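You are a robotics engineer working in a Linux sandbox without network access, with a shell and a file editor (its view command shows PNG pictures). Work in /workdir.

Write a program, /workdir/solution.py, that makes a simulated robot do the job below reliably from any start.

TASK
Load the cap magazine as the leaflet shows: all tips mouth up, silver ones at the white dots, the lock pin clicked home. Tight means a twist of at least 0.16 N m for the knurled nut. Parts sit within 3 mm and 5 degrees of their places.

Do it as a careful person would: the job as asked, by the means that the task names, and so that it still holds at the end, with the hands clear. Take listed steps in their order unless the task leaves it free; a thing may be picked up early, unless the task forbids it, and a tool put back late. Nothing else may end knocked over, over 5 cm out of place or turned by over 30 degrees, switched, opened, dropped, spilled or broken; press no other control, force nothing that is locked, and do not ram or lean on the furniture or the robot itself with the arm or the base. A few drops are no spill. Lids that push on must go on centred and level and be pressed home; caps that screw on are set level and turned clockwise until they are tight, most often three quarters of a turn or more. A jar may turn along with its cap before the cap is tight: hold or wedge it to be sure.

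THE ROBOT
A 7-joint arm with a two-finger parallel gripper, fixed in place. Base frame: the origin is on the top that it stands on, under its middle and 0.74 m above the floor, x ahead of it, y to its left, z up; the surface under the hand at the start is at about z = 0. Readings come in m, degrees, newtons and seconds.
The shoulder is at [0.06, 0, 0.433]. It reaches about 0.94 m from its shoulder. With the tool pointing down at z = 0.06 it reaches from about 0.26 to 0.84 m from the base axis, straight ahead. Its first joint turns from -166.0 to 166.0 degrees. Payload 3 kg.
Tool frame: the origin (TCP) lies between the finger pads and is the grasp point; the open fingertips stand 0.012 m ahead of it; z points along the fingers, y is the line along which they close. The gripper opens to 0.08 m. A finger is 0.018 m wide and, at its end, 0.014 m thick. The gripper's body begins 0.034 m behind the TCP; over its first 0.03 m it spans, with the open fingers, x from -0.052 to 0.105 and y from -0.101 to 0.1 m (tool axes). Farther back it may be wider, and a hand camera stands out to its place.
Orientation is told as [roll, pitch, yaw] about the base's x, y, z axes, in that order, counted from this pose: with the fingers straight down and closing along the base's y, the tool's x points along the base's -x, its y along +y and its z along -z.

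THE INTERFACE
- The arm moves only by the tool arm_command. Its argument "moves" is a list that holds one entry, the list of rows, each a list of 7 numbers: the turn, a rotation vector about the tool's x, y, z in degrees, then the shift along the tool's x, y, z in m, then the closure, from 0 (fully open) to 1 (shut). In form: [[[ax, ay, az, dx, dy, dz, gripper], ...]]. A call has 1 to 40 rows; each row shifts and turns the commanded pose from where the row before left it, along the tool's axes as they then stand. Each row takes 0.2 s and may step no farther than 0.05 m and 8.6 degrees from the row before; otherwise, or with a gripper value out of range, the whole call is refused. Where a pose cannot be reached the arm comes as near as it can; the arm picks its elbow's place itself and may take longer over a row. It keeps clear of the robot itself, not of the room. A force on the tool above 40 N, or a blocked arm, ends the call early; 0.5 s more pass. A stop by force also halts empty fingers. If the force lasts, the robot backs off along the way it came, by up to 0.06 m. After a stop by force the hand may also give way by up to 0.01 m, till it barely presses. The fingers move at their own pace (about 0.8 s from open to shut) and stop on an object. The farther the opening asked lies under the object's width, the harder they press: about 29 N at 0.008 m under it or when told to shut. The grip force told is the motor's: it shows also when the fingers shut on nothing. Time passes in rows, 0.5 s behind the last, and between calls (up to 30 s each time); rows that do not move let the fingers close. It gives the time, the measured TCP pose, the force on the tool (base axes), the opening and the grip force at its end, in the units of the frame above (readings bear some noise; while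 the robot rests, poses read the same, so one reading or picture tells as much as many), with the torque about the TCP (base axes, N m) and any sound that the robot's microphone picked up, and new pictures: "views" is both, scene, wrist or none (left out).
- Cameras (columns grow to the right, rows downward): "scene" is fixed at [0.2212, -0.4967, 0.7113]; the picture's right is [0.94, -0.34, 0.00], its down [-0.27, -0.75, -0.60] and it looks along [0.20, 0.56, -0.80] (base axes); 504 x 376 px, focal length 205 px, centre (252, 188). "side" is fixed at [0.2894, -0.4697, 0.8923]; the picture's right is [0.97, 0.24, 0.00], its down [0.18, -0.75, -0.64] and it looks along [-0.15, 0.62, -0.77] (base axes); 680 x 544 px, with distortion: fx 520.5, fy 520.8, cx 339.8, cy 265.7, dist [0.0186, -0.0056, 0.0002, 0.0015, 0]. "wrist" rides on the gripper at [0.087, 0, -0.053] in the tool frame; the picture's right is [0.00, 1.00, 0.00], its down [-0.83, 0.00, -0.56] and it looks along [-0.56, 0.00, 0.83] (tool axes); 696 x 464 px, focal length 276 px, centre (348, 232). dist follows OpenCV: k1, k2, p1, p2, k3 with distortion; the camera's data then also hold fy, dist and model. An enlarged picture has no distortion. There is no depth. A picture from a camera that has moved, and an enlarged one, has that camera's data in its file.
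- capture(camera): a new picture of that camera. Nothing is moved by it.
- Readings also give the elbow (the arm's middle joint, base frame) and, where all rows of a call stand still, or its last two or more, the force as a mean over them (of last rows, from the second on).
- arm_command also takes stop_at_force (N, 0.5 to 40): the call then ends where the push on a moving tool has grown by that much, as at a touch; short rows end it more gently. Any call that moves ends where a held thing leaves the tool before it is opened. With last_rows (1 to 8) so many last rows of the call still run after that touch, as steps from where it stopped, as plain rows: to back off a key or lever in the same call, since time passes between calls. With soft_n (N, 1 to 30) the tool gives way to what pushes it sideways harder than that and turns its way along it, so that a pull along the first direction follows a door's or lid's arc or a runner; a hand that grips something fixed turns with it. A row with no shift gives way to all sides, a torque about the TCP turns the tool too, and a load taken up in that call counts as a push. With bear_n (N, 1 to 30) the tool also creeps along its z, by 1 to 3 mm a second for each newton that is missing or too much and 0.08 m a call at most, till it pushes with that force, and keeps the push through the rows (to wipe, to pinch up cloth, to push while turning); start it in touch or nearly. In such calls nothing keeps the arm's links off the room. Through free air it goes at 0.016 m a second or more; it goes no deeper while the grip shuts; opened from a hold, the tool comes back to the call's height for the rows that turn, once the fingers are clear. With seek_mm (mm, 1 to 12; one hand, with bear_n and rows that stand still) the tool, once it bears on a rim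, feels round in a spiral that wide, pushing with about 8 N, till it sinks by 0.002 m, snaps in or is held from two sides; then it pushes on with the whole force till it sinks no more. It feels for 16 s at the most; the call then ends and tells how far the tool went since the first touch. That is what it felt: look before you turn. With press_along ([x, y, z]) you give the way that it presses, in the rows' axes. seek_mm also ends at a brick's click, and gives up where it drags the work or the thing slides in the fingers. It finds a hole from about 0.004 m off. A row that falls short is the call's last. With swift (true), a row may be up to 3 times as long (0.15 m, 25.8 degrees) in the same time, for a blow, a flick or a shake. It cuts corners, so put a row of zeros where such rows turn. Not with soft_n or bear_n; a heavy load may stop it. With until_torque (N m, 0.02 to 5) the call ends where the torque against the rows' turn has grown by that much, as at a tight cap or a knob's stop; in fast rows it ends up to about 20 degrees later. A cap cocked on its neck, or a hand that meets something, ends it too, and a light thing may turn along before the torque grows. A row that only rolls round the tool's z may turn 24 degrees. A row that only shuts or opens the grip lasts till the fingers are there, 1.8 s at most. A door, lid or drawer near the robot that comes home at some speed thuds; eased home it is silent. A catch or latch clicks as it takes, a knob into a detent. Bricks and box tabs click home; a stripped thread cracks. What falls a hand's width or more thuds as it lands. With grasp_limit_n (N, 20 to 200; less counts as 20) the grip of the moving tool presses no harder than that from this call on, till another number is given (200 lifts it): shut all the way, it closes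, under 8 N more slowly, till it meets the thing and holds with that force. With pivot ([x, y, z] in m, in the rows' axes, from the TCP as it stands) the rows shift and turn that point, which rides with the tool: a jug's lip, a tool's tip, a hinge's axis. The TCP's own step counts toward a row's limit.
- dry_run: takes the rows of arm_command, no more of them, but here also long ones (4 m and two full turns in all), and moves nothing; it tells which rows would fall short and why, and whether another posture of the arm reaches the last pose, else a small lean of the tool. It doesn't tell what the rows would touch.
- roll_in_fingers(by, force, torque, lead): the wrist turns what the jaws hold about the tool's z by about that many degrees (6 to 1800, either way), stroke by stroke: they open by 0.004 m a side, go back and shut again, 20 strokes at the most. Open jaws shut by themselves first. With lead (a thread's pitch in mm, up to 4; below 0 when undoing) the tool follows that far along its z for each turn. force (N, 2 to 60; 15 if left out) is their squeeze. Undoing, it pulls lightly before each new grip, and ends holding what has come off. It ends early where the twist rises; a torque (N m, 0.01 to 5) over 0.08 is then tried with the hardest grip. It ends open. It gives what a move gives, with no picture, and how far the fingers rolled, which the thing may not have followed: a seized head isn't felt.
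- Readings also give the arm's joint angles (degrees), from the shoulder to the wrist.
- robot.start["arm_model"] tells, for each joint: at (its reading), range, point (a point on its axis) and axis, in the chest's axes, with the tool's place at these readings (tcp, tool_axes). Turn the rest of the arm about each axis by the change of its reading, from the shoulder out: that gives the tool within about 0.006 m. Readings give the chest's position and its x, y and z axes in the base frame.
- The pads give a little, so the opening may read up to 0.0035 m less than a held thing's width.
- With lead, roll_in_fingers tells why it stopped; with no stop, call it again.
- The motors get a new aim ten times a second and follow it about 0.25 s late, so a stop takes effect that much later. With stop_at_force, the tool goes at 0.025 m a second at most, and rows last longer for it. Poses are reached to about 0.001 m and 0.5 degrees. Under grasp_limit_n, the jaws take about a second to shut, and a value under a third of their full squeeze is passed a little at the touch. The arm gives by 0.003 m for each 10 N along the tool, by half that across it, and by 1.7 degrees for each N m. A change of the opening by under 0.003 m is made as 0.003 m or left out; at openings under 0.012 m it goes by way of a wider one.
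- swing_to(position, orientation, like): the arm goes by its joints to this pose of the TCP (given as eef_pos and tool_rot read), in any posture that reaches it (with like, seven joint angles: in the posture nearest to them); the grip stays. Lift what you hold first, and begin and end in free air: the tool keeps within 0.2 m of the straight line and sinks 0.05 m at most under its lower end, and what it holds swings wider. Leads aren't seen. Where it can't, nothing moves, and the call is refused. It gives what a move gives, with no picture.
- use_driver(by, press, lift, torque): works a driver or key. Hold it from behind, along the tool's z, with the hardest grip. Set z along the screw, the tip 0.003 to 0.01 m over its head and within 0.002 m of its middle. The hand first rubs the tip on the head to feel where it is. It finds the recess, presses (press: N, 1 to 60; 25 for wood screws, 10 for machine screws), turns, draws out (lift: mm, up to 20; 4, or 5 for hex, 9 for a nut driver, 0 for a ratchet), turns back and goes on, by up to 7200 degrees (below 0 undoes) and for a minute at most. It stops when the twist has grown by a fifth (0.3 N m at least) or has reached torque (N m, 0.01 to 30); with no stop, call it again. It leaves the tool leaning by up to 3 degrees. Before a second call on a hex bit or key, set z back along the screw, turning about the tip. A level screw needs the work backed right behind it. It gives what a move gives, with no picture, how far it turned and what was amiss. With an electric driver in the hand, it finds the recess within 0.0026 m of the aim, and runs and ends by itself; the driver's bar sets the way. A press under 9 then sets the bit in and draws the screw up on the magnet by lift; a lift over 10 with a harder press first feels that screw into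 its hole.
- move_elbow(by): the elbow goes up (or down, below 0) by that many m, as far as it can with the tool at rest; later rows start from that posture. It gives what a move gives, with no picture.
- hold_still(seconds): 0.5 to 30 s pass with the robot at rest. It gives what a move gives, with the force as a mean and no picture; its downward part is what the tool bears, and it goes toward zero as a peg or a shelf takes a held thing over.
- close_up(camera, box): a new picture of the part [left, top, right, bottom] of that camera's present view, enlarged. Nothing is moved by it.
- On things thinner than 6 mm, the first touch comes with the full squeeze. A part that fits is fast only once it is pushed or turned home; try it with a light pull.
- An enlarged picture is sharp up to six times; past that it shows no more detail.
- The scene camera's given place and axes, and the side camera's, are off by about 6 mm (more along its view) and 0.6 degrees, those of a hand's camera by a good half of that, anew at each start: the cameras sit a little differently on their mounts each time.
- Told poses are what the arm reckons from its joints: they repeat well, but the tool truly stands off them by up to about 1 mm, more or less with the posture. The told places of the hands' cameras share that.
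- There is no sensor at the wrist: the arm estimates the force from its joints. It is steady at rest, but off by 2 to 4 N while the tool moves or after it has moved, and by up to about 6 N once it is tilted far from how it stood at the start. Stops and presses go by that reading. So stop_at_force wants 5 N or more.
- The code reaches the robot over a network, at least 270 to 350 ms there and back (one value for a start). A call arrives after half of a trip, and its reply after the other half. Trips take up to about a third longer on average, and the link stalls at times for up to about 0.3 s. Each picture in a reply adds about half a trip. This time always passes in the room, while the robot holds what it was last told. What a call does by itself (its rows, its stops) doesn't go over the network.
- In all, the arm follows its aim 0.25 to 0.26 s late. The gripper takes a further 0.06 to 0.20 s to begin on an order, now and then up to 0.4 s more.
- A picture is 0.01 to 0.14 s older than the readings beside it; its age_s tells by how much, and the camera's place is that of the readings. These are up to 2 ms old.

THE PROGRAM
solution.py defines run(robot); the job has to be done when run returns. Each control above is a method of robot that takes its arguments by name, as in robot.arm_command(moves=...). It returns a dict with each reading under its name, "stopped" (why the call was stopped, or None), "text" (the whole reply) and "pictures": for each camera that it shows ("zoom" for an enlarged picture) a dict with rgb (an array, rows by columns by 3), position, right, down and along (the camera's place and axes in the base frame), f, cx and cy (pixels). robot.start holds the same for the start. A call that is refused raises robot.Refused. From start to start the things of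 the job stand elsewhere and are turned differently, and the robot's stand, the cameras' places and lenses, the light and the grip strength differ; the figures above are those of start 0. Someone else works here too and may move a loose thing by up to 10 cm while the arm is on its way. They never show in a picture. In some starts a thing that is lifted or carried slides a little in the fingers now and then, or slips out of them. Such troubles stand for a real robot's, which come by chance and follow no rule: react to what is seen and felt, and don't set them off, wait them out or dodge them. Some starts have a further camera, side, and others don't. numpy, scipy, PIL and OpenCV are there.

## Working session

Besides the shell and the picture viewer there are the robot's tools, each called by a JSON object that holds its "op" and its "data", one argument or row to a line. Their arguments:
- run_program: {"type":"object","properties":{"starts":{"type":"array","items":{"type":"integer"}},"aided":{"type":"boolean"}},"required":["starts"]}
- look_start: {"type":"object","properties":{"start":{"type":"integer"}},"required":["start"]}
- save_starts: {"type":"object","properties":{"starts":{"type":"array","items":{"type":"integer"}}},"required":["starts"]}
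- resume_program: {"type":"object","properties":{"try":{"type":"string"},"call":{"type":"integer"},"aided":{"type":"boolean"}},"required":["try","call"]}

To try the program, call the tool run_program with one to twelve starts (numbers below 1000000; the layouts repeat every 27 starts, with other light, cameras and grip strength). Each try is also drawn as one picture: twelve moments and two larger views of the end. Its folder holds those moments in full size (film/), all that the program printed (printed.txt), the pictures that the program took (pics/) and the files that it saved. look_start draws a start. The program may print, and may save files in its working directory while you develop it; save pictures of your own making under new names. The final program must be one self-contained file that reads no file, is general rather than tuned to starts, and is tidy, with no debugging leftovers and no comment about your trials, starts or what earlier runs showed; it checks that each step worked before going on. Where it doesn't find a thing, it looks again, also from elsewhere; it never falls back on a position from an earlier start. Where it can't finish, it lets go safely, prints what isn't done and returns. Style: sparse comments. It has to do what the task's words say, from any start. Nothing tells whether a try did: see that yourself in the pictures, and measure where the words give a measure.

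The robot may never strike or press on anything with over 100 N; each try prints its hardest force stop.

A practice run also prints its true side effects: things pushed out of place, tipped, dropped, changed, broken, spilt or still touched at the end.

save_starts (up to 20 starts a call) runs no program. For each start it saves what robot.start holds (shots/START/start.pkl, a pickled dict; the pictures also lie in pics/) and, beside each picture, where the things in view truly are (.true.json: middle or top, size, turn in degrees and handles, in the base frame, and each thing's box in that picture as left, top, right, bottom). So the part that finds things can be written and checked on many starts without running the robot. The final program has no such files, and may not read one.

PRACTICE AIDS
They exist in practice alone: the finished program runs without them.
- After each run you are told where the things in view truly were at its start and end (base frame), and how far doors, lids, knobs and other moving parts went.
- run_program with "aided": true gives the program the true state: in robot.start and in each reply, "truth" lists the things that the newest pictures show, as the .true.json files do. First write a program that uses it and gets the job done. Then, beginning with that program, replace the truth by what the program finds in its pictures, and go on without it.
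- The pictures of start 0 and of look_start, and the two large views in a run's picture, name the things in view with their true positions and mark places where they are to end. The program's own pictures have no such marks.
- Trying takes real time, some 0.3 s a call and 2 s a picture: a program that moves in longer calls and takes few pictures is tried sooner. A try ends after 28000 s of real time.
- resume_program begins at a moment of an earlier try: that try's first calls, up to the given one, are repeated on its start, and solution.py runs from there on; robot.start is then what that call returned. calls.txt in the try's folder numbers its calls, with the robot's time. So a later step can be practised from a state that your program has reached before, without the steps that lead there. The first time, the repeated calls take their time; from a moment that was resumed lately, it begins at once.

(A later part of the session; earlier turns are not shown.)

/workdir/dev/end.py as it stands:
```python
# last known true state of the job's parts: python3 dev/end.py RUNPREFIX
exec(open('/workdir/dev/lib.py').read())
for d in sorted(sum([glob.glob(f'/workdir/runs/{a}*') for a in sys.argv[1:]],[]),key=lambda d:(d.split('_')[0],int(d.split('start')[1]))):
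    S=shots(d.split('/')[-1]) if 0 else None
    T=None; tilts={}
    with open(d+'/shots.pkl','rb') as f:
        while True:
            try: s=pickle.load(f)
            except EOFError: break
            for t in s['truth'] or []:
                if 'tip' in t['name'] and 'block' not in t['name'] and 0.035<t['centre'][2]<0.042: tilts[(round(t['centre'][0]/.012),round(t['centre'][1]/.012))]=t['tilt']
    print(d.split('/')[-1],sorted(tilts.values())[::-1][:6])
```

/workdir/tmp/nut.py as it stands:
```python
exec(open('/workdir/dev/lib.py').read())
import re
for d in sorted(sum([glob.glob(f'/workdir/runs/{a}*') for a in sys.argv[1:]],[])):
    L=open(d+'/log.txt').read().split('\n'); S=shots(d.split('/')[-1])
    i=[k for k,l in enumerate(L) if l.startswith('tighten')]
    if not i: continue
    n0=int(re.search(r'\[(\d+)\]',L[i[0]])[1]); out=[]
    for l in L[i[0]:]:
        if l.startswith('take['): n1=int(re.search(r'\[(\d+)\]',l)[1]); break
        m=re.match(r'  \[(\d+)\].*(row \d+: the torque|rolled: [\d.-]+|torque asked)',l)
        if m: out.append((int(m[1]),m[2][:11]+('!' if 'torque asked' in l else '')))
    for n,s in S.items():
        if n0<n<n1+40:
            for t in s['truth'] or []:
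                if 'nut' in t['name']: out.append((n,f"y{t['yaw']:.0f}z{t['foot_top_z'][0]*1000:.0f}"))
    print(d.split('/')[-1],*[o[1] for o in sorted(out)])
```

```bash
cd /workdir; python3 dev/sum.py 036 | grep -v "posture is\|TROUBLE in install.*\(another grip\|found again\)" | cut -c1-150 | awk '{k=$0; gsub(/[0-9.-]+/,"",k); c[k]++; if (c[k]<=6 || /^==/) print}' | head -90; python3 tmp/nut.py 036; python3 dev/end.py 036
```

```text
== 036_start0 layout 0 END real 727
   135 silver tip | TROUBLE in take[142]: the silver tip is no longer where it was
   300 silver tip | set_down[316] t450.8 real229 silver tip[228.4, 200.2, 26.0]
   711 pin | [786] t1305.2 [275.8, 199.1, 88.0] F [-4.0, -0.8, 2.3] gap 28.7 stopped in row 9: the torque grew by the amount asked; the commanded pose
   711 pin | hold[807] pin moved [-2.9, -0.6, 4.2] turned [  0.  -12.7  -0. ] now [2.8, -0.6, 16.1] q0.32/0.75 gap 14.3
   711 pin | hold[815] pin moved [-2.1, -0.4, 1.0] turned [-0.  -5.6  0. ] now [0.8, -1.0, 17.1] q0.65/0.69 gap 14.3
   711 pin | TROUBLE in install[828]: the pin has not clicked home
   828 pin | [848] t1409.4 [282.8, 120.2, 82.9] seek  [-0.0005, 0.0011, -0.0145] | st
   828 pin | TROUBLE in install[854]: the pin has not clicked home
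   854 pin | hold[861] pin moved [-5.9, 0.5, -5.3] turned [ -0.  -25.9   0. ] now [-5.3, -0.5, 13.3] q0.00/0.65 gap 14.6
   854 pin | TROUBLE in install[862]: the pin has slid in the fingers
   862 pin | [878] t1459.4 [282.1, 118.8, 77.8] seek  [-0.0035, -0.0004, -0.0113] | s
== 036_start4 layout 4 END real 610
   56 wheel | TROUBLE in take[62]: the wheel is no longer where it was
   188 silver tip | TROUBLE in take[195]: the silver tip is no longer where it was
   450 copper tip | hold[463] copper tip moved [-1.7, -0.1, 0.4] turned [-0.   0.2 -0. ] now [-1.9, -0.1, 14.4] q0.76/0.81 gap 14.7
   677 pin | [735] t1117.7 [477.3, 88.4, 89.6] F [1.4, 1.2, 0.3] gap 30.1 stopped in row 19: the torque grew by the amount asked; the commanded pose i
   677 pin | set_down[750] t1140.0 real559 pin[421.6, 31.2, 55.0]
== 036_start7 layout 7 END real 544
   560 pin | [624] t1045.7 [477.7, 88.2, 89.7] F [0.1, -0.1, 1.1] gap 29.0 stopped in row 2: the torque grew by the amount asked; the commanded pose i
   560 pin | [661] t1106.2 [427.4, 25.0, 74.1] seek  [0.0023, -0.0026, -0.0148] | st
== 036_start8 layout 8 END real 682
   416 copper tip | TROUBLE in take[424]: the copper tip is no longer where it was
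   466 copper tip | set_down[481] t680.4 real336 copper tip[260.9, 155.5, 26.0]
   494 copper tip | TROUBLE in install[534]: the copper tip is not seen in its place
   738 pin | [789] t1211.5 [275.1, 200.5, 89.8] F [-0.5, 0.1, -2.6] gap 29.7 stopped in row 21: the torque grew by the amount asked; the commanded pos
   738 pin | set_down[810] t1243.1 real622 pin[275.2, 120.3, 55.0]
   831 pin | TROUBLE in take[838]: the pin has shifted
== 036_start10 layout 10 END real 541
   419 copper tip | hold[438] copper tip moved [-0.6, 0.3, 0.2] turned [-0.   3.2 -0. ] now [3.6, 0.3, 14.2] q0.79/0.79 gap 14.9
   480 cover | hold[516] cover moved [-2.0, -0.0, 4.3] turned [-0.1 -1.1 -1.9] now [-2.8, 0.3, 18.8] q0.26/0.84 gap 29.2
   563 pin | [629] t1030.0 [477.3, 88.8, 88.5] F [-0.6, -1.2, 1.9] gap 29.4 stopped in row 3: the torque grew by the amount asked; the commanded pose 
   563 pin | set_down[649] t1058.2 real495 pin[421.0, 32.4, 55.0]
== 036_start12 layout 12 END real 669
   372 copper tip | hold[390] copper tip moved [-2.1, 0.2, 0.8] turned [-0.   1.6  0. ] now [-1.5, 0.2, 15.2] q0.84/0.89 gap 15.0
   412 copper tip | TROUBLE in take[422]: the copper tip is no longer where it was
   468 copper tip | set_down[486] t703.4 real337 copper tip[261.6, 255.5, 26.0]
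   643 pin | [708] t1211.2 [274.7, 300.4, 88.6] F [-0.5, 1.0, 3.5] gap 28.8 stopped in row 27: the torque grew by the amount asked; the commanded pose
   643 pin | set_down[729] t1243.2 real610 pin[275.5, 220.5, 55.0]
== 036_start13 layout 13 END real 1644
   317 copper tip | hold[337] copper tip moved [-1.9, -0.0, 1.2] turned [-0.   1.4  0. ] now [-1.9, -0.3, 14.6] q0.74/0.80 gap 14.3
   375 copper tip | hold[402] copper tip moved [-2.1, 0.0, 1.4] turned [-0.   1.8 -0. ] now [-1.3, -0.3, 15.8] q0.77/0.83 gap 14.3
   505 nut | [517] t792.1 [388.9, 174.6, 75.5] F [-1.3, 0.0, -0.5] gap 0.0 stopped in row 6: the held thing left the tool; the commanded pose is now t
   505 nut | TROUBLE in take[518]: the nut slipped out of the fingers
   549 nut | hold[568] nut moved [-0.7, -0.0, 0.6] turned [ 0.  -3.6  0. ] now [-0.6, -0.0, 11.5] q0.70/0.60 gap 29.4
   549 nut | set_down[568] t869.5 real417 nut[275.5, 200.1, 69.0]
   549 nut | TROUBLE in set_down[583]: the nut has to be found again
   638 nut | set_down[652] t996.4 real472 nut[275.5, 200.1, 69.0]
   638 nut | hold[654] nut moved [0.8, -0.0, -0.2] turned [0.  4.3 0. ] now [1.1, -0.3, 9.6] q0.70/0.49 gap 29.7
   638 nut | TROUBLE in set_down[671]: the nut has to be found again
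   725 nut | set_down[742] t1131.4 real533 nut[275.5, 200.1, 69.0]
   725 nut | TROUBLE in set_down[761]: the nut has to be found again
   814 nut | set_down[833] t1268.9 real598 nut[275.5, 200.1, 69.0]
   814 nut | TROUBLE in set_down[849]: the nut has to be found again
   902 nut | hold[921] nut moved [1.1, -0.3, -1.2] turned [0. 6. 0.] now [1.5, -0.3, 9.2] q0.67/0.47 gap 29.4
   902 nut | set_down[921] t1400.1 real656 nut[275.5, 200.1, 69.0]
   902 nut | TROUBLE in set_down[940]: the nut has to be found again
   993 nut | hold[1008] nut moved [0.9, -0.3, -0.5] turned [0.  4.7 0. ] now [1.2, -0.3, 10.1] q0.58/0.61 gap 29.7
   993 nut | set_down[1008] t1531.4 real713 nut[275.5, 200.1, 69.0]
   993 nut | TROUBLE in set_down[1027]: the nut has to be found again
   1412 nut | hold[1430] nut moved [0.8, -0.3, -0.1] turned [-0.   4.2 -0. ] now [0.8, -0.4, 9.6] q0.71/0.44 gap 29.7
   1412 nut | [1432] t2168.4 [515.3, -72.4, 86.7] F [-1.8, -2.0, 0.6] gap 0.0 stopped: the held thing left the tool; the commanded pose is now the mea
   1412 nut | TROUBLE in set_down[1432]: the arm was stopped on its way
   1624 nut | hold[1643] nut moved [0.8, -0.4, 0.0] turned [-0.   4.4 -0. ] now [1.2, -0.4, 10.7] q0.89/0.89 gap 29.0
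   1695 nut | hold[1710] nut moved [0.6, -0.3, 0.2] turned [ 0.   3.6 -0. ] now [0.9, -0.3, 11.2] q0.91/0.91 gap 28.7
   1763 nut | hold[1782] nut moved [0.6, -0.2, -0.3] turned [-0.   3.4  0. ] now [1.0, -0.2, 10.9] q0.88/0.88 gap 29.7
   1834 nut | hold[1853] nut moved [0.7, -0.3, -0.3] turned [-0.  4.  0.] now [0.5, -0.3, 10.5] q0.87/0.89 gap 29.0
   1901 nut | hold[1916] nut moved [0.6, -0.2, -0.1] turned [0.  3.4 0. ] now [0.8, -0.2, 10.9] q0.88/0.90 gap 29.4
   1967 nut | hold[1983] nut moved [0.5, -0.3, -0.4] turned [-0.   5.6 -0. ] now [0.3, -0.3, 10.2] q0.75/0.80 gap 29.7
   1967 nut | [1987] t3020.1 [496.7, -78.6, 80.2] F [-1.6, -1.4, 0.1] gap 0.0 stopped: the held thing left the tool; the commanded pose is now the mea
   1967 nut | TROUBLE in set_down[1987]: the arm was stopped on its way
   1967 nut | missing ['nut'] loose 5 offset [ 0.48 -1.95  2.2  -0.08  0.16 -0.06] at [86.4, -0.2, -53.4]
   2066 nut | missing ['nut'] loose 5 offset [ 0.48 -1.95  2.2  -0.08  0.16 -0.06] at [86.4, -0.2, -53.4]
   2166 nut | hold[2184] nut moved [-0.1, -0.2, 0.1] turned [-0.  -3.4 -0. ] now [0.7, -0.2, 4.0] q0.79/0.52 gap 29.4
   2166 nut | missing ['nut'] loose 5 offset [ 0.48 -1.95  2.2  -0.08  0.16 -0.06] at [86.4, -0.2, -53.4]
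   2267 nut | hold[2280] nut moved [-0.0, -0.2, 0.1] turned [ 0.  -5.1 -0. ] now [0.3, -0.2, 3.2] q0.62/0.73 gap 29.4
   2353 nut | hold[2379] nut moved [0.6, 0.1, -0.3] turned [-0.   3.2  0. ] now [0.1, -0.4, 9.9] q0.75/0.51 gap 28.7
   2418 nut | hold[2437] nut moved [0.6, -0.3, -1.3] turned [0.  3.3 0. ] now [0.6, -0.3, 9.8] q0.69/0.44 gap 28.7
   2418 nut | hold[2445] nut moved [0.8, -0.1, -0.1] turned [-0.   4.2  0. ] now [1.5, -0.5, 9.7] q0.66/0.46 gap 28.7
== 036_start14 layout 14 END real 572
   415 copper tip | hold[433] copper tip moved [-0.6, -0.3, -0.0] turned [0.  3.3 0. ] now [3.8, -0.3, 12.9] q0.86/0.77 gap 14.6
   554 pin | [617] t1063.8 [477.3, 89.0, 88.8] F [-1.7, -2.6, -0.3] gap 29.6 stopped in row 3: the torque grew by the amount asked; the commanded pose
   554 pin | set_down[634] t1091.4 real518 pin[421.0, 31.5, 55.0]
036_start0 y155z77 y155z77 rolled: 600 y-91z75 rolled: 600 y28z73 rolled: 600 y147z71 rolled: 600 y155z69 row 9: the  y155z69 y155z69 y155z69 y155z69
036_start10 y-117z77 y-117z77 rolled: 600 y-2z75 rolled: 600 y117z73 rolled: 600 y-124z71 torque aske! y-116z69 row 3: the  y-116z69 y-116z69 y-116z69 y-116z69 y-116z69
036_start12 y33z77 y33z77 rolled: 600 y149z75 rolled: 600 y-95z73 rolled: 600 y24z71 torque aske! y34z69 row 27: the y34z69 y34z69 y34z69 y34z69
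036_start14 y100z77 y100z77 rolled: 600 y-136z75 rolled: 600 y-17z73 rolled: 600 y102z71 torque aske! y100z69 row 3: the  y100z69 y100z69 y100z69 y100z69 y100z69
036_start4 y175z77 y175z77 rolled: 600 y-65z75 rolled: 600 y54z73 rolled: 600 y173z71 row 19: the y152z71 y152z71 y152z71 y152z71 y152z71
036_start7 y-26z77 y-26z77 rolled: 600 y100z75 rolled: 600 y-141z73 rolled: 600 y-21z71 torque aske! y-27z69 row 2: the  y-27z69 y-27z69 y-27z69 y-27z69
036_start8 y116z77 y116z77 rolled: 600 y-119z75 rolled: 600 y1z73 rolled: 600 y121z71 row 21: the y96z71 y96z71 y96z71 y96z71
036_start0 [0, 0, 0, 0, 0, 0]
036_start4 [0, 0, 0, 0, 0, 0]
036_start7 [0, 0, 0, 0, 0, 0]
036_start8 [9, 0, 0, 0, 0, 0]
036_start10 [0, 0, 0, 0, 0, 0]
036_start12 [0, 0, 0, 0, 0, 0]
036_start13 [0, 0, 0, 0, 0, 0]
036_start14 [0, 0, 0, 0, 0, 0]
```

```bash
cd /workdir; wc -l src/*.py
```

```text
  139 src/a_geometry.py
  166 src/b_robot.py
  125 src/c_arm.py
  104 src/d_picture.py
  159 src/e_shapes.py
  124 src/f_kinds.py
  308 src/g_sight.py
  229 src/h_plan.py
  458 src/i_job.py
 1812 total
```

```bash
cd /workdir; cat src/i_job.py
```

```text
# ---------------------------------------------------------------- the job

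STATIONS = [(-0.33, -0.06), (0, -0.06), (0.3, -0.06), (0.3, -0.25), (0, -0.27), (-0.33, -0.25), (-0.3, 0.15), (0.3, 0.15),
            (0, 0.1), (-0.55, -0.05), (0.55, -0.05)]


class Job:
    def __init__(self, robot):
        self.arm, self.room = Arm(robot), Room()
        self.sight, self.planner = Sight(self.arm, self.room), Planner(self.arm, self.room)
        self.rng = np.random.default_rng(0)
        self.held, self.nut_tight = None, False

    def travel(self, posture, *more):
        points = [HAND, finger_points(self.arm.gap)] + [s.corners for s in (self.held.solids if self.held else ())]
        for q in route(self.arm.q, posture, np.vstack(points), self.room.solids() + list(more), self.rng):
            if not self.arm.swing(q):
                raise (OutOfReach if 'out of reach' in (self.arm.stopped or 'out of reach') else Trouble)('the arm was stopped on its way')

    def stand_at(self, p, R, costs, *more):
        for spot in approaches(self.room.solids() + list(more), self.arm.q, p, R, costs, self.arm.gap, margin=0.02):
            self.travel(spot.posture, *more)
            return self.arm.rest()
        raise Trouble('no place to look from')

    def look_round(self):
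        """Finds the drum, the wall and the leaflet."""
        arm, room, sight = self.arm, self.room, self.sight
        room.furniture, room.fixed, room.loose = [*STAND, TABLE], [], []
        arm.closure = 1.0
        arm.move(at_height(arm.p, max(arm.p[2], 0.42)), step=0.04)
        unseen = slab(2, 2, 0, 0.3)
        for direction, radius in ((20, 0.3), (-30, 0.3), (65, 0.3), (0, 0.36), (-75, 0.3), (110, 0.3)):
            R = attitude(direction, 15)
            eye = at_height(SHOULDER, 0.6) + radius * heading(direction)
            self.travel(best_posture(eye - R @ CAMERA_AT, R, room.solids() + [unseen], arm.q)[0], unseen)
            arm.rest()
            picture = sight.picture()
            room.drum = sight.find_drum(picture)
            if room.drum:
                break
        else:
            raise Trouble('the drum was not found')
        room.fixed.append(room.drum)
        wall = sight.find_wall(picture)
        self.stand_at(*viewpoints(room.drum.p + 0.08 * room.drum.R[:, 1], 0.58, room.drum.yaw + 90), unseen, wall)
        picture, first = sight.picture(), picture
        room.furniture.append(sight.find_wall(picture))
        room.table = cv2.convexHull(picture.ground(picture.table.astype(float), 0.0)[:, :2].astype(np.float32))
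        score, leaflet = max(sight.find_leaflet(first), sight.find_leaflet(picture), key=lambda f: f[0])
        if score > 0.25:
            room.fixed.append(leaflet)

    def calibrate(self):
        """Finds how the camera sits on the hand, and the drum's exact place, from views all round it."""
        arm, drum = self.arm, self.room.drum
        views = [(self.sight.picture(drum.middle, 0.11), arm.p, arm.R)]
        offsets = np.arange(-40, 41, 10)
        outward = bearing(drum.p - SHOULDER)
        for yaw, height, tilt in ((0, 0.2, 15), (0, 0.125, 0), (80, 0.125, 0), (-140, 0.125, 0), (-70, 0.125, 0), (-70, 0.2, 15)):
            try:
                self.stand_at(np.tile(at_height(drum.p, height), (len(offsets), 1)), attitude(outward + yaw + offsets, tilt), abs(offsets) / 2)
            except Trouble:
                continue
            views.append((self.sight.picture(drum.middle, 0.11), arm.p, arm.R))
        if self.sight.calibrate(views) < 4:
            raise Trouble('the drum could not be measured')

    def survey(self):
        """Finds the loose things anew."""
        room, drum = self.room, self.room.drum
        for k, place in enumerate(STATIONS):
            target = drum.p + drum.R[:, :2] @ place
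            if apart(target, SHOULDER) < 0.9:
                self.stand_at(*viewpoints(target, 0.47, drum.yaw + 90))
                self.sight.scan()
            if k >= 2 and not room.missing():
                break

    def inspect(self):
        """Finds what sits in the magazine."""
        room, sight = self.room, self.sight
        self.stand_at(*viewpoints(room.drum.middle, 0.22, room.drum.yaw + 90))
        wheel = room.seated(WHEEL)
        if wheel and not room.seated(COVER):
            sight.drift(wheel)
            room.fixed = [t for t in room.fixed if t.kind.shape is not TIP]
        for goal in self.to_do():
            if goal.kind.shape is not TIP and goal.kind is not self.to_do()[0].kind:
                break
            seen = sight.seated(goal)
            if seen:
                (room.fixed if seen.kind is goal.kind else room.loose).append(seen)

    def study(self, kind, place, reach):
        """Looks at a place from three sides for a thing that may lie any way, and enters it; True if there is one."""
        p, R, costs = viewpoints(place, 0.24 + reach, bearing(self.arm.R[:, 1]) - 90)
        eyes = p + R @ CAMERA_AT
        costs = 0.3 * costs + 5000 * np.maximum(0.02 - view_room(eyes, place, self.room.solids()), 0)
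        pictures = []
        for _ in range(3):
            self.stand_at(p, R, costs)
            pictures.append(self.sight.picture(place, kind.extent + reach + 0.01))
            costs = costs + 4 * np.maximum(36 - angle_between(eyes - place, pictures[-1].eye - place), 0)
        thing = self.sight.locate(pictures, kind, place, reach)
        if thing:
            self.sight.add(thing)
        return thing is not None

    def search(self, kind, lost_at):
        """Looks where a glance from above may miss a thing: on and beside the other things."""
        room, drum = self.room, self.room.drum
        places = [(t.middle, 0.025 if t.kind is CLUTTER else 0.07) for t in room.all(CLUTTER, WHEEL, COVER, *BLOCKS)]
        places += [(drum.middle, 0.07), (at_height(lost_at, 0.012), 0.05)]
        places += [(drum.p + drum.R @ (x, y, 0.02), 0.055) for x in (-0.07, 0.07) for y in (-0.055, 0.055)]
        for place, reach in sorted(places, key=lambda spot: apart(spot[0], lost_at) + 2 * spot[1]):
            if kind not in room.missing():
                break
            self.study(kind, place, reach)

    def take_stock(self):
        """Finds everything anew; what has moved may have fallen, and gets a closer look."""
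        room, lost_at = self.room, self.arm.p
        if self.holding():
            self.set_down()
        self.arm.set_gap(0)
        before = list(room.loose)
        self.inspect()
        room.loose = [t for t in room.loose if t not in before]
        self.survey()
        for block in before:
            if block.kind in BLOCKS and not room.all(block.kind):
                self.sight.add(block)
                self.stand_at(*viewpoints(block.middle, 0.35, room.drum.yaw + 90))
                self.sight.scan()
        moved = [t for t in room.all(*WANTED)
                 if not t.in_a_hole and not any(b.kind is t.kind and length(b.middle - t.middle) < 0.006 for b in before)]
        room.loose = [t for t in room.loose if t not in moved]
        doubted = [t for t in moved if not self.study(t.kind, t.middle, 0.025)]
        for goal in self.to_do()[:1]:
            self.search(goal.kind, lost_at)
        for thing in doubted:
            if thing.kind in room.missing():
                self.sight.add(thing)

    # ------------------------------------------------------------ handling

    def come_above(self, approach, look=None, thing=None):
        """Gives what look(thing) finds before the last stretch."""
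        arm = self.arm
        way = [(p, approach.R) for p in (approach.hover, approach.above, approach.p)]
        try:
            self.travel(approach.posture)
            if not arm.reaches(way):
                raise OutOfReach('the arm does not reach that pose')
        except OutOfReach:
            self.planner.refused.append((approach.p, approach.R))
            raise
        found = None
        if look:
            arm.rest()
            found = look(thing)
        if not arm.follow(way[:2], stop_at_force=10) and not arm.feel(approach.above, 10):
            arm.move(approach.hover)
            raise Trouble('the hand met something')
        return found

    def leave(self, approach):
        self.arm.follow([(at_height(self.arm.aim, approach.above[2]), self.arm.axes), (approach.hover, self.arm.axes)])

    def pinch(self, thing, grip, p, R):
        """Lowers the fingers round a thing and shuts them on it."""
        arm, width = self.arm, grip_width(gripped(thing, grip.p, grip.R))
        arm.settle(p + 0.024 * UP, R)
        if arm.feel(arm.aim - 0.024 * UP) or arm.p[2] < p[2] + 0.003:
            arm.set_gap(0)
            arm.rest()
            if width - 0.004 < arm.gap < width + 0.002:
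                return
            arm.set_gap(grip.gap)
        self.planner.refused.append((grip.p, grip.R))
        raise Trouble(f'the {thing.kind.name} was not gripped well')

    def take(self, thing, grip):
        arm = self.arm
        arm.set_gap(grip.gap)
        hidden = view_room((grip.above + grip.R @ CAMERA_AT)[None], thing.middle, STAND)[0] < 0.008
        from_afar = self.come_above(grip, self.sight.confirm if hidden else None, thing)
        try:
            seen = self.sight.confirm(thing) or from_afar
            if not seen:
                self.planner.refused.append((grip.p, grip.R))
                self.room.loose.remove(thing)
                raise Trouble(f'the {thing.kind.name} is no longer where it was')
            twist = seen.R @ thing.R.T
            p, R = seen.p + twist @ (grip.p - thing.p), twist @ grip.R
            thing.p, thing.R = seen.p, seen.R
            if length(p - grip.p) > 0.008 or rotation_between(R, grip.R) > 8:
                raise Again(f'the {thing.kind.name} has shifted')
            self.room.loose.remove(thing)
            self.pinch(thing, grip, p, R)
            self.held = gripped(thing, arm.p, arm.R)
        finally:
            self.leave(grip)
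        self.check_hold()

    def holding(self):
        self.arm.rest()
        if self.held and self.arm.gap < 0.4 * grip_width(self.held):
            self.held = None
        return self.held is not None

    def check_hold(self):
        kind = self.held.kind
        if not self.holding():
            raise Trouble(f'the {kind.name} slipped out of the fingers')
        self.held = self.sight.hold(self.held) or self.held

    def let_go(self, approach):
        self.arm.set_gap(self.arm.gap + 0.009)
        self.held = None
        self.arm.move(at_height(self.arm.aim, approach.above[2]))

    def line_up(self, goal, approach, height):
        """Brings what is held over its goal, the way it sits in the fingers now; gives the tool's place at the goal."""
        self.check_hold()
        p, R, _ = self.planner.tool_for(self.held, goal, np.zeros(1) if goal.kind.period else np.arange(0, 360, 0.5))
        k = rotation_between(R, approach.R).argmin()
        if rotation_between(R[k], approach.R) > 8 or length(p[k] - approach.p) > 0.01:
            raise Again(f'the {goal.kind.name} has slid in the fingers')
        self.arm.settle(p[k] + height * UP, R[k])
        return self.arm.aim - height * UP

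    def set_down(self, goal=None):
        """Puts what is held on a free part of the table; if it can't be turned to rest there, it is left to topple."""
        self.check_hold()
        kind, pitch = self.held.kind, angle_between(self.held.R[:, 2], -UP)
        aslant = [[(axes, -(kind.corners @ axes[2]).min())] for axes in turn(1, [max(pitch - 42, 0), pitch])]
        for rests in (kind.rests, *aslant):
            thing, put = self.planner.parking(self.held, rests, goal if rests is kind.rests else None)
            if put:
                break
        else:
            raise Trouble(f'no place to put the {kind.name} down')
        self.come_above(put)
        try:
            self.arm.feel(self.line_up(thing, put, 0.02))
            self.let_go(put)
        finally:
            self.leave(put)
        if rests is not kind.rests:
            raise Trouble(f'the {kind.name} has to be found again')
        self.room.loose.append(thing)

    def fetch(self, goal):
        """Takes a thing of the goal's kind and gives the approach to the goal."""
        planner = self.planner
        if not self.held:
            graspable = [(grip, t) for t in self.room.all(goal.kind) for grip in itertools.islice(planner.grips(t), 1)]
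            if not graspable:
                raise Trouble(f'no {goal.kind.name} can be taken')
            grip, thing = min(graspable, key=lambda g: g[0].cost + 100 * (g[1].R[2, 2] < 0.5) - 500 * self.room.on_drum(g[1]))
            self.take(thing, planner.transfer(thing, goal)[1] or grip)
        put = next(planner.puts(self.held, goal, self.arm.q), None) if serves(self.held) else None
        if not put:
            self.set_down(goal)
            raise Again(f'the {goal.kind.name} needs another grip')
        return put

    def sink(self, p, force, width, slack):
        """Lowers what is held to p, feeling round for the way in if it catches; True if it got within slack of p."""
        arm = self.arm
        arm.feel(p)
        if arm.p[2] > p[2] + slack and self.holding():
            arm.seek(force, width)
            arm.feel(at_height(arm.aim, p[2]))
        if not self.holding():
            raise Trouble('a part slipped out of the fingers')
        return arm.p[2] < p[2] + slack and apart(arm.p, p) < 0.006

    # ------------------------------------------------------------ the steps

    def seat(self, goal, put):
        """The wheel or the cover onto the shaft, a tip into its pocket, or the nut onto the end of the stud."""
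        p = self.line_up(goal, put, put.above[2] - put.p[2] - 0.004)
        if not (self.sink(p + 0.006 * UP, 8, 3, 0.004) if goal.kind is NUT else self.sink(p, 10, 4, 0.003)):
            raise Again(f'the {goal.kind.name} does not go in')
        self.let_go(put)

    def straighten(self, part):
        """Pinches a tip upright in its pocket, or turns the wheel to the middle of its play."""
        arm, wheel = self.arm, self.room.seated(WHEEL)
        part.p = min(self.goals(), key=lambda goal: length(goal.p - part.p)).p
        for grip in itertools.islice(self.planner.grips(part), 1):
            arm.set_gap(grip.gap)
            drift = self.come_above(grip, self.sight.drift, wheel)
            try:
                self.pinch(part, grip, grip.p + drift, grip.R)
                if part is wheel:
                    back, axle = self.room.drum.R @ wheel.R.T, wheel.p + drift
                    arm.move(axle + back @ (arm.aim - axle), back @ arm.axes)
                self.let_go(grip)
                self.sight.drift(wheel)
            finally:
                self.leave(grip)

    def check_wheel(self):
        """Makes sure that each pocket holds its tip, that none leans and that the wheel stands straight."""
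        room = self.room
        for _ in range(3):
            self.inspect()
            if self.to_do()[0].kind is not COVER:
                raise Trouble('a pocket is not filled as it should be')
            wheel, tips = room.seated(WHEEL), [t for t in room.fixed if t.kind.shape is TIP]
            offsets = np.array([min((t.p - goal.p for goal in self.goals()), key=length) for t in tips])
            askew = [t for t, off in zip(tips, offsets - np.median(offsets, 0)) if length(off) > 0.0009]
            askew += [wheel] * int(abs(wrap(room.drum.yaw - wheel.yaw)) > 2.5)
            if not askew:
                break
            for part in askew:
                self.straighten(part)

    def tighten(self):
        """Rolls the nut down the stud until it is seen on its seat and holds against a twist."""
        arm, room, nut = self.arm, self.room, self.room.seated(NUT)
        R = attitude(np.arange(0, 360, 10))
        p = np.tile(nut.p + 0.0195 * UP, (len(R), 1))
        grip = next(approaches(room.solids(nut), arm.q, p, R, self.planner.dislike(p, R) + np.zeros(len(R)), 0.044, 0.03), None)
        if not grip:
            raise Trouble('the nut is out of reach')
        arm.set_gap(grip.gap)
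        drift = self.come_above(grip, self.sight.drift, room.seated(COVER))
        try:
            jammed = False
            for _ in range(14):
                height = self.sight.nut_height(nut.p + drift)
                if height is None:
                    room.fixed.remove(nut)
                    raise Trouble('the nut is not on the stud')
                level, p = swivel(arm.axes[:, 2], -UP) @ arm.axes, grip.p + drift + max(height, 0) * UP
                arm.move(at_height(p, arm.aim[2]), level)
                if not arm.feel(p):
                    raise Trouble('the fingers met something beside the nut')
                arm.settle(p, level)
                if height < 0.0015 and arm.holds_twist():
                    self.nut_tight = True
                    return
                jammed = arm.roll(-240 if jammed and height > 0.003 else 600)
                arm.set_gap(grip.gap)
                arm.rest()
            raise Trouble('the nut does not get tight')
        finally:
            arm.set_gap(grip.gap)
            self.leave(grip)

    def push_pin(self, goal, put):
        arm, cover = self.arm, self.room.seated(COVER)
        p = self.line_up(goal, put, 0.026)
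        astray = POST_AT * (cover.R - self.room.drum.R)[:, 0]
        if length(astray) > 0.001:
            arm.move(arm.aim + astray)
            if arm.feel(p + astray + 0.0165 * UP):
                arm.move(p + 0.0165 * UP, step=0.002)
        if not self.sink(p + 0.008 * UP, 12, 3, 0.003):
            raise Trouble('the pin does not go into the post')
        for force in (20, 28):
            arm.move(at_height(arm.aim, p[2] - 0.006), step=0.002, stop_at_force=force)
            if 'snap' in arm.text or 'click' in arm.text:
                break
        else:
            if arm.move(at_height(arm.aim, p[2] + 0.01), step=0.002, stop_at_force=14):
                raise Again('the pin has not clicked home')
        arm.move(at_height(arm.aim, arm.p[2] + 0.001))
        self.let_go(put)

    def prepare(self, kind):
        """What has to be so before a part of this kind is fetched."""
        for stray in [t for t in self.room.all(*WANTED) if t.kind is not kind and self.room.on_drum(t)]:
            for grip in itertools.islice(self.planner.grips(stray), 1):
                self.take(stray, grip)
                self.set_down()
        if kind is COVER:
            self.check_wheel()
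        if kind is PIN and not self.nut_tight:
            self.tighten()

    def install(self, goal):
        room, kind = self.room, goal.kind
        if not self.held:
            self.prepare(kind)
        put = self.fetch(goal)
        drift = self.come_above(put, self.sight.drift, room.seated(COVER) or room.seated(WHEEL) or room.drum)
        goal = self.to_do()[0]
        try:
            (self.push_pin if kind is PIN else self.seat)(goal.moved(drift, UPRIGHT), put)
            seen = self.sight.seated(goal.moved(drift, UPRIGHT))
        finally:
            self.leave(put)
        if not seen or seen.kind is not kind:
            raise Trouble(f'the {kind.name} is not seen in its place')
        room.fixed.append(Thing(kind, goal.p, seen.R))
        if kind.shape is TIP and angle_between(put.R[:, 2], -UP) > 18:
            self.straighten(room.fixed[-1])

    def goals(self):
        drum = self.room.drum
        wheel, cover, nut, pin = (Thing(kind, np.array(p), UPRIGHT).moved(drum.p, drum.R) for kind, p in (
            (WHEEL, (0, 0, WHEEL_SEAT)), (COVER, (0, 0, COVER_SEAT)), (NUT, (0, 0, NUT_SEAT)), (PIN, (POST_AT, 0, PIN_SEAT))))
        pockets = [(SILVER, a) for a in DOTTED] + [(COPPER, a) for a in POCKETS if a not in DOTTED]
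        turned = (self.room.seated(WHEEL) or wheel).R
        tips = [Thing(kind, wheel.p + POCKET_RING * turned @ heading(a), UPRIGHT) for kind, a in pockets]
        return [wheel, *tips, cover, nut, pin]

    def to_do(self):
        return [g for g in self.goals() if not any(t.kind is g.kind and length(t.p - g.p) < 0.012 for t in self.room.fixed)]

    def work(self):
        setbacks, begun, lost = [], False, False
        while not begun or self.to_do():
            try:
                if not begun:
                    self.look_round()
                    self.calibrate()
                    self.survey()
                    begun = True
                elif lost:
                    self.take_stock()
                    lost = False
                else:
                    self.install(self.to_do()[0])
            except (Trouble, self.arm.robot.Refused) as trouble:
                setbacks.append(len(self.to_do()) if begun else None)
                at_this_step = setbacks.count(setbacks[-1])
                if at_this_step > 24:
                    raise Trouble(trouble)
                lost = begun and (lost or at_this_step % 6 == 0 or not isinstance(trouble, Again))

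    def withdraw(self):
        """Leaves the hand empty and clear of the things."""
        arm = self.arm
        if self.holding():
            try:
                self.set_down()
            except Trouble:
                if self.held:
                    arm.feel(at_height(arm.aim, 0.01))
                    arm.set_gap(arm.gap + 0.009)
        arm.move(arm.aim + 0.08 * UP, stop_at_force=15)


def run(robot):
    job = Job(robot)
    try:
        job.work()
    except Trouble as trouble:
        left = [goal.kind.name for goal in job.to_do()] if job.room.drum else ['everything']
        print(f'Stopped: {trouble}. Still to be fitted: {", ".join(left)}.', '' if job.nut_tight else 'The nut is not tightened.')
    job.withdraw()
```

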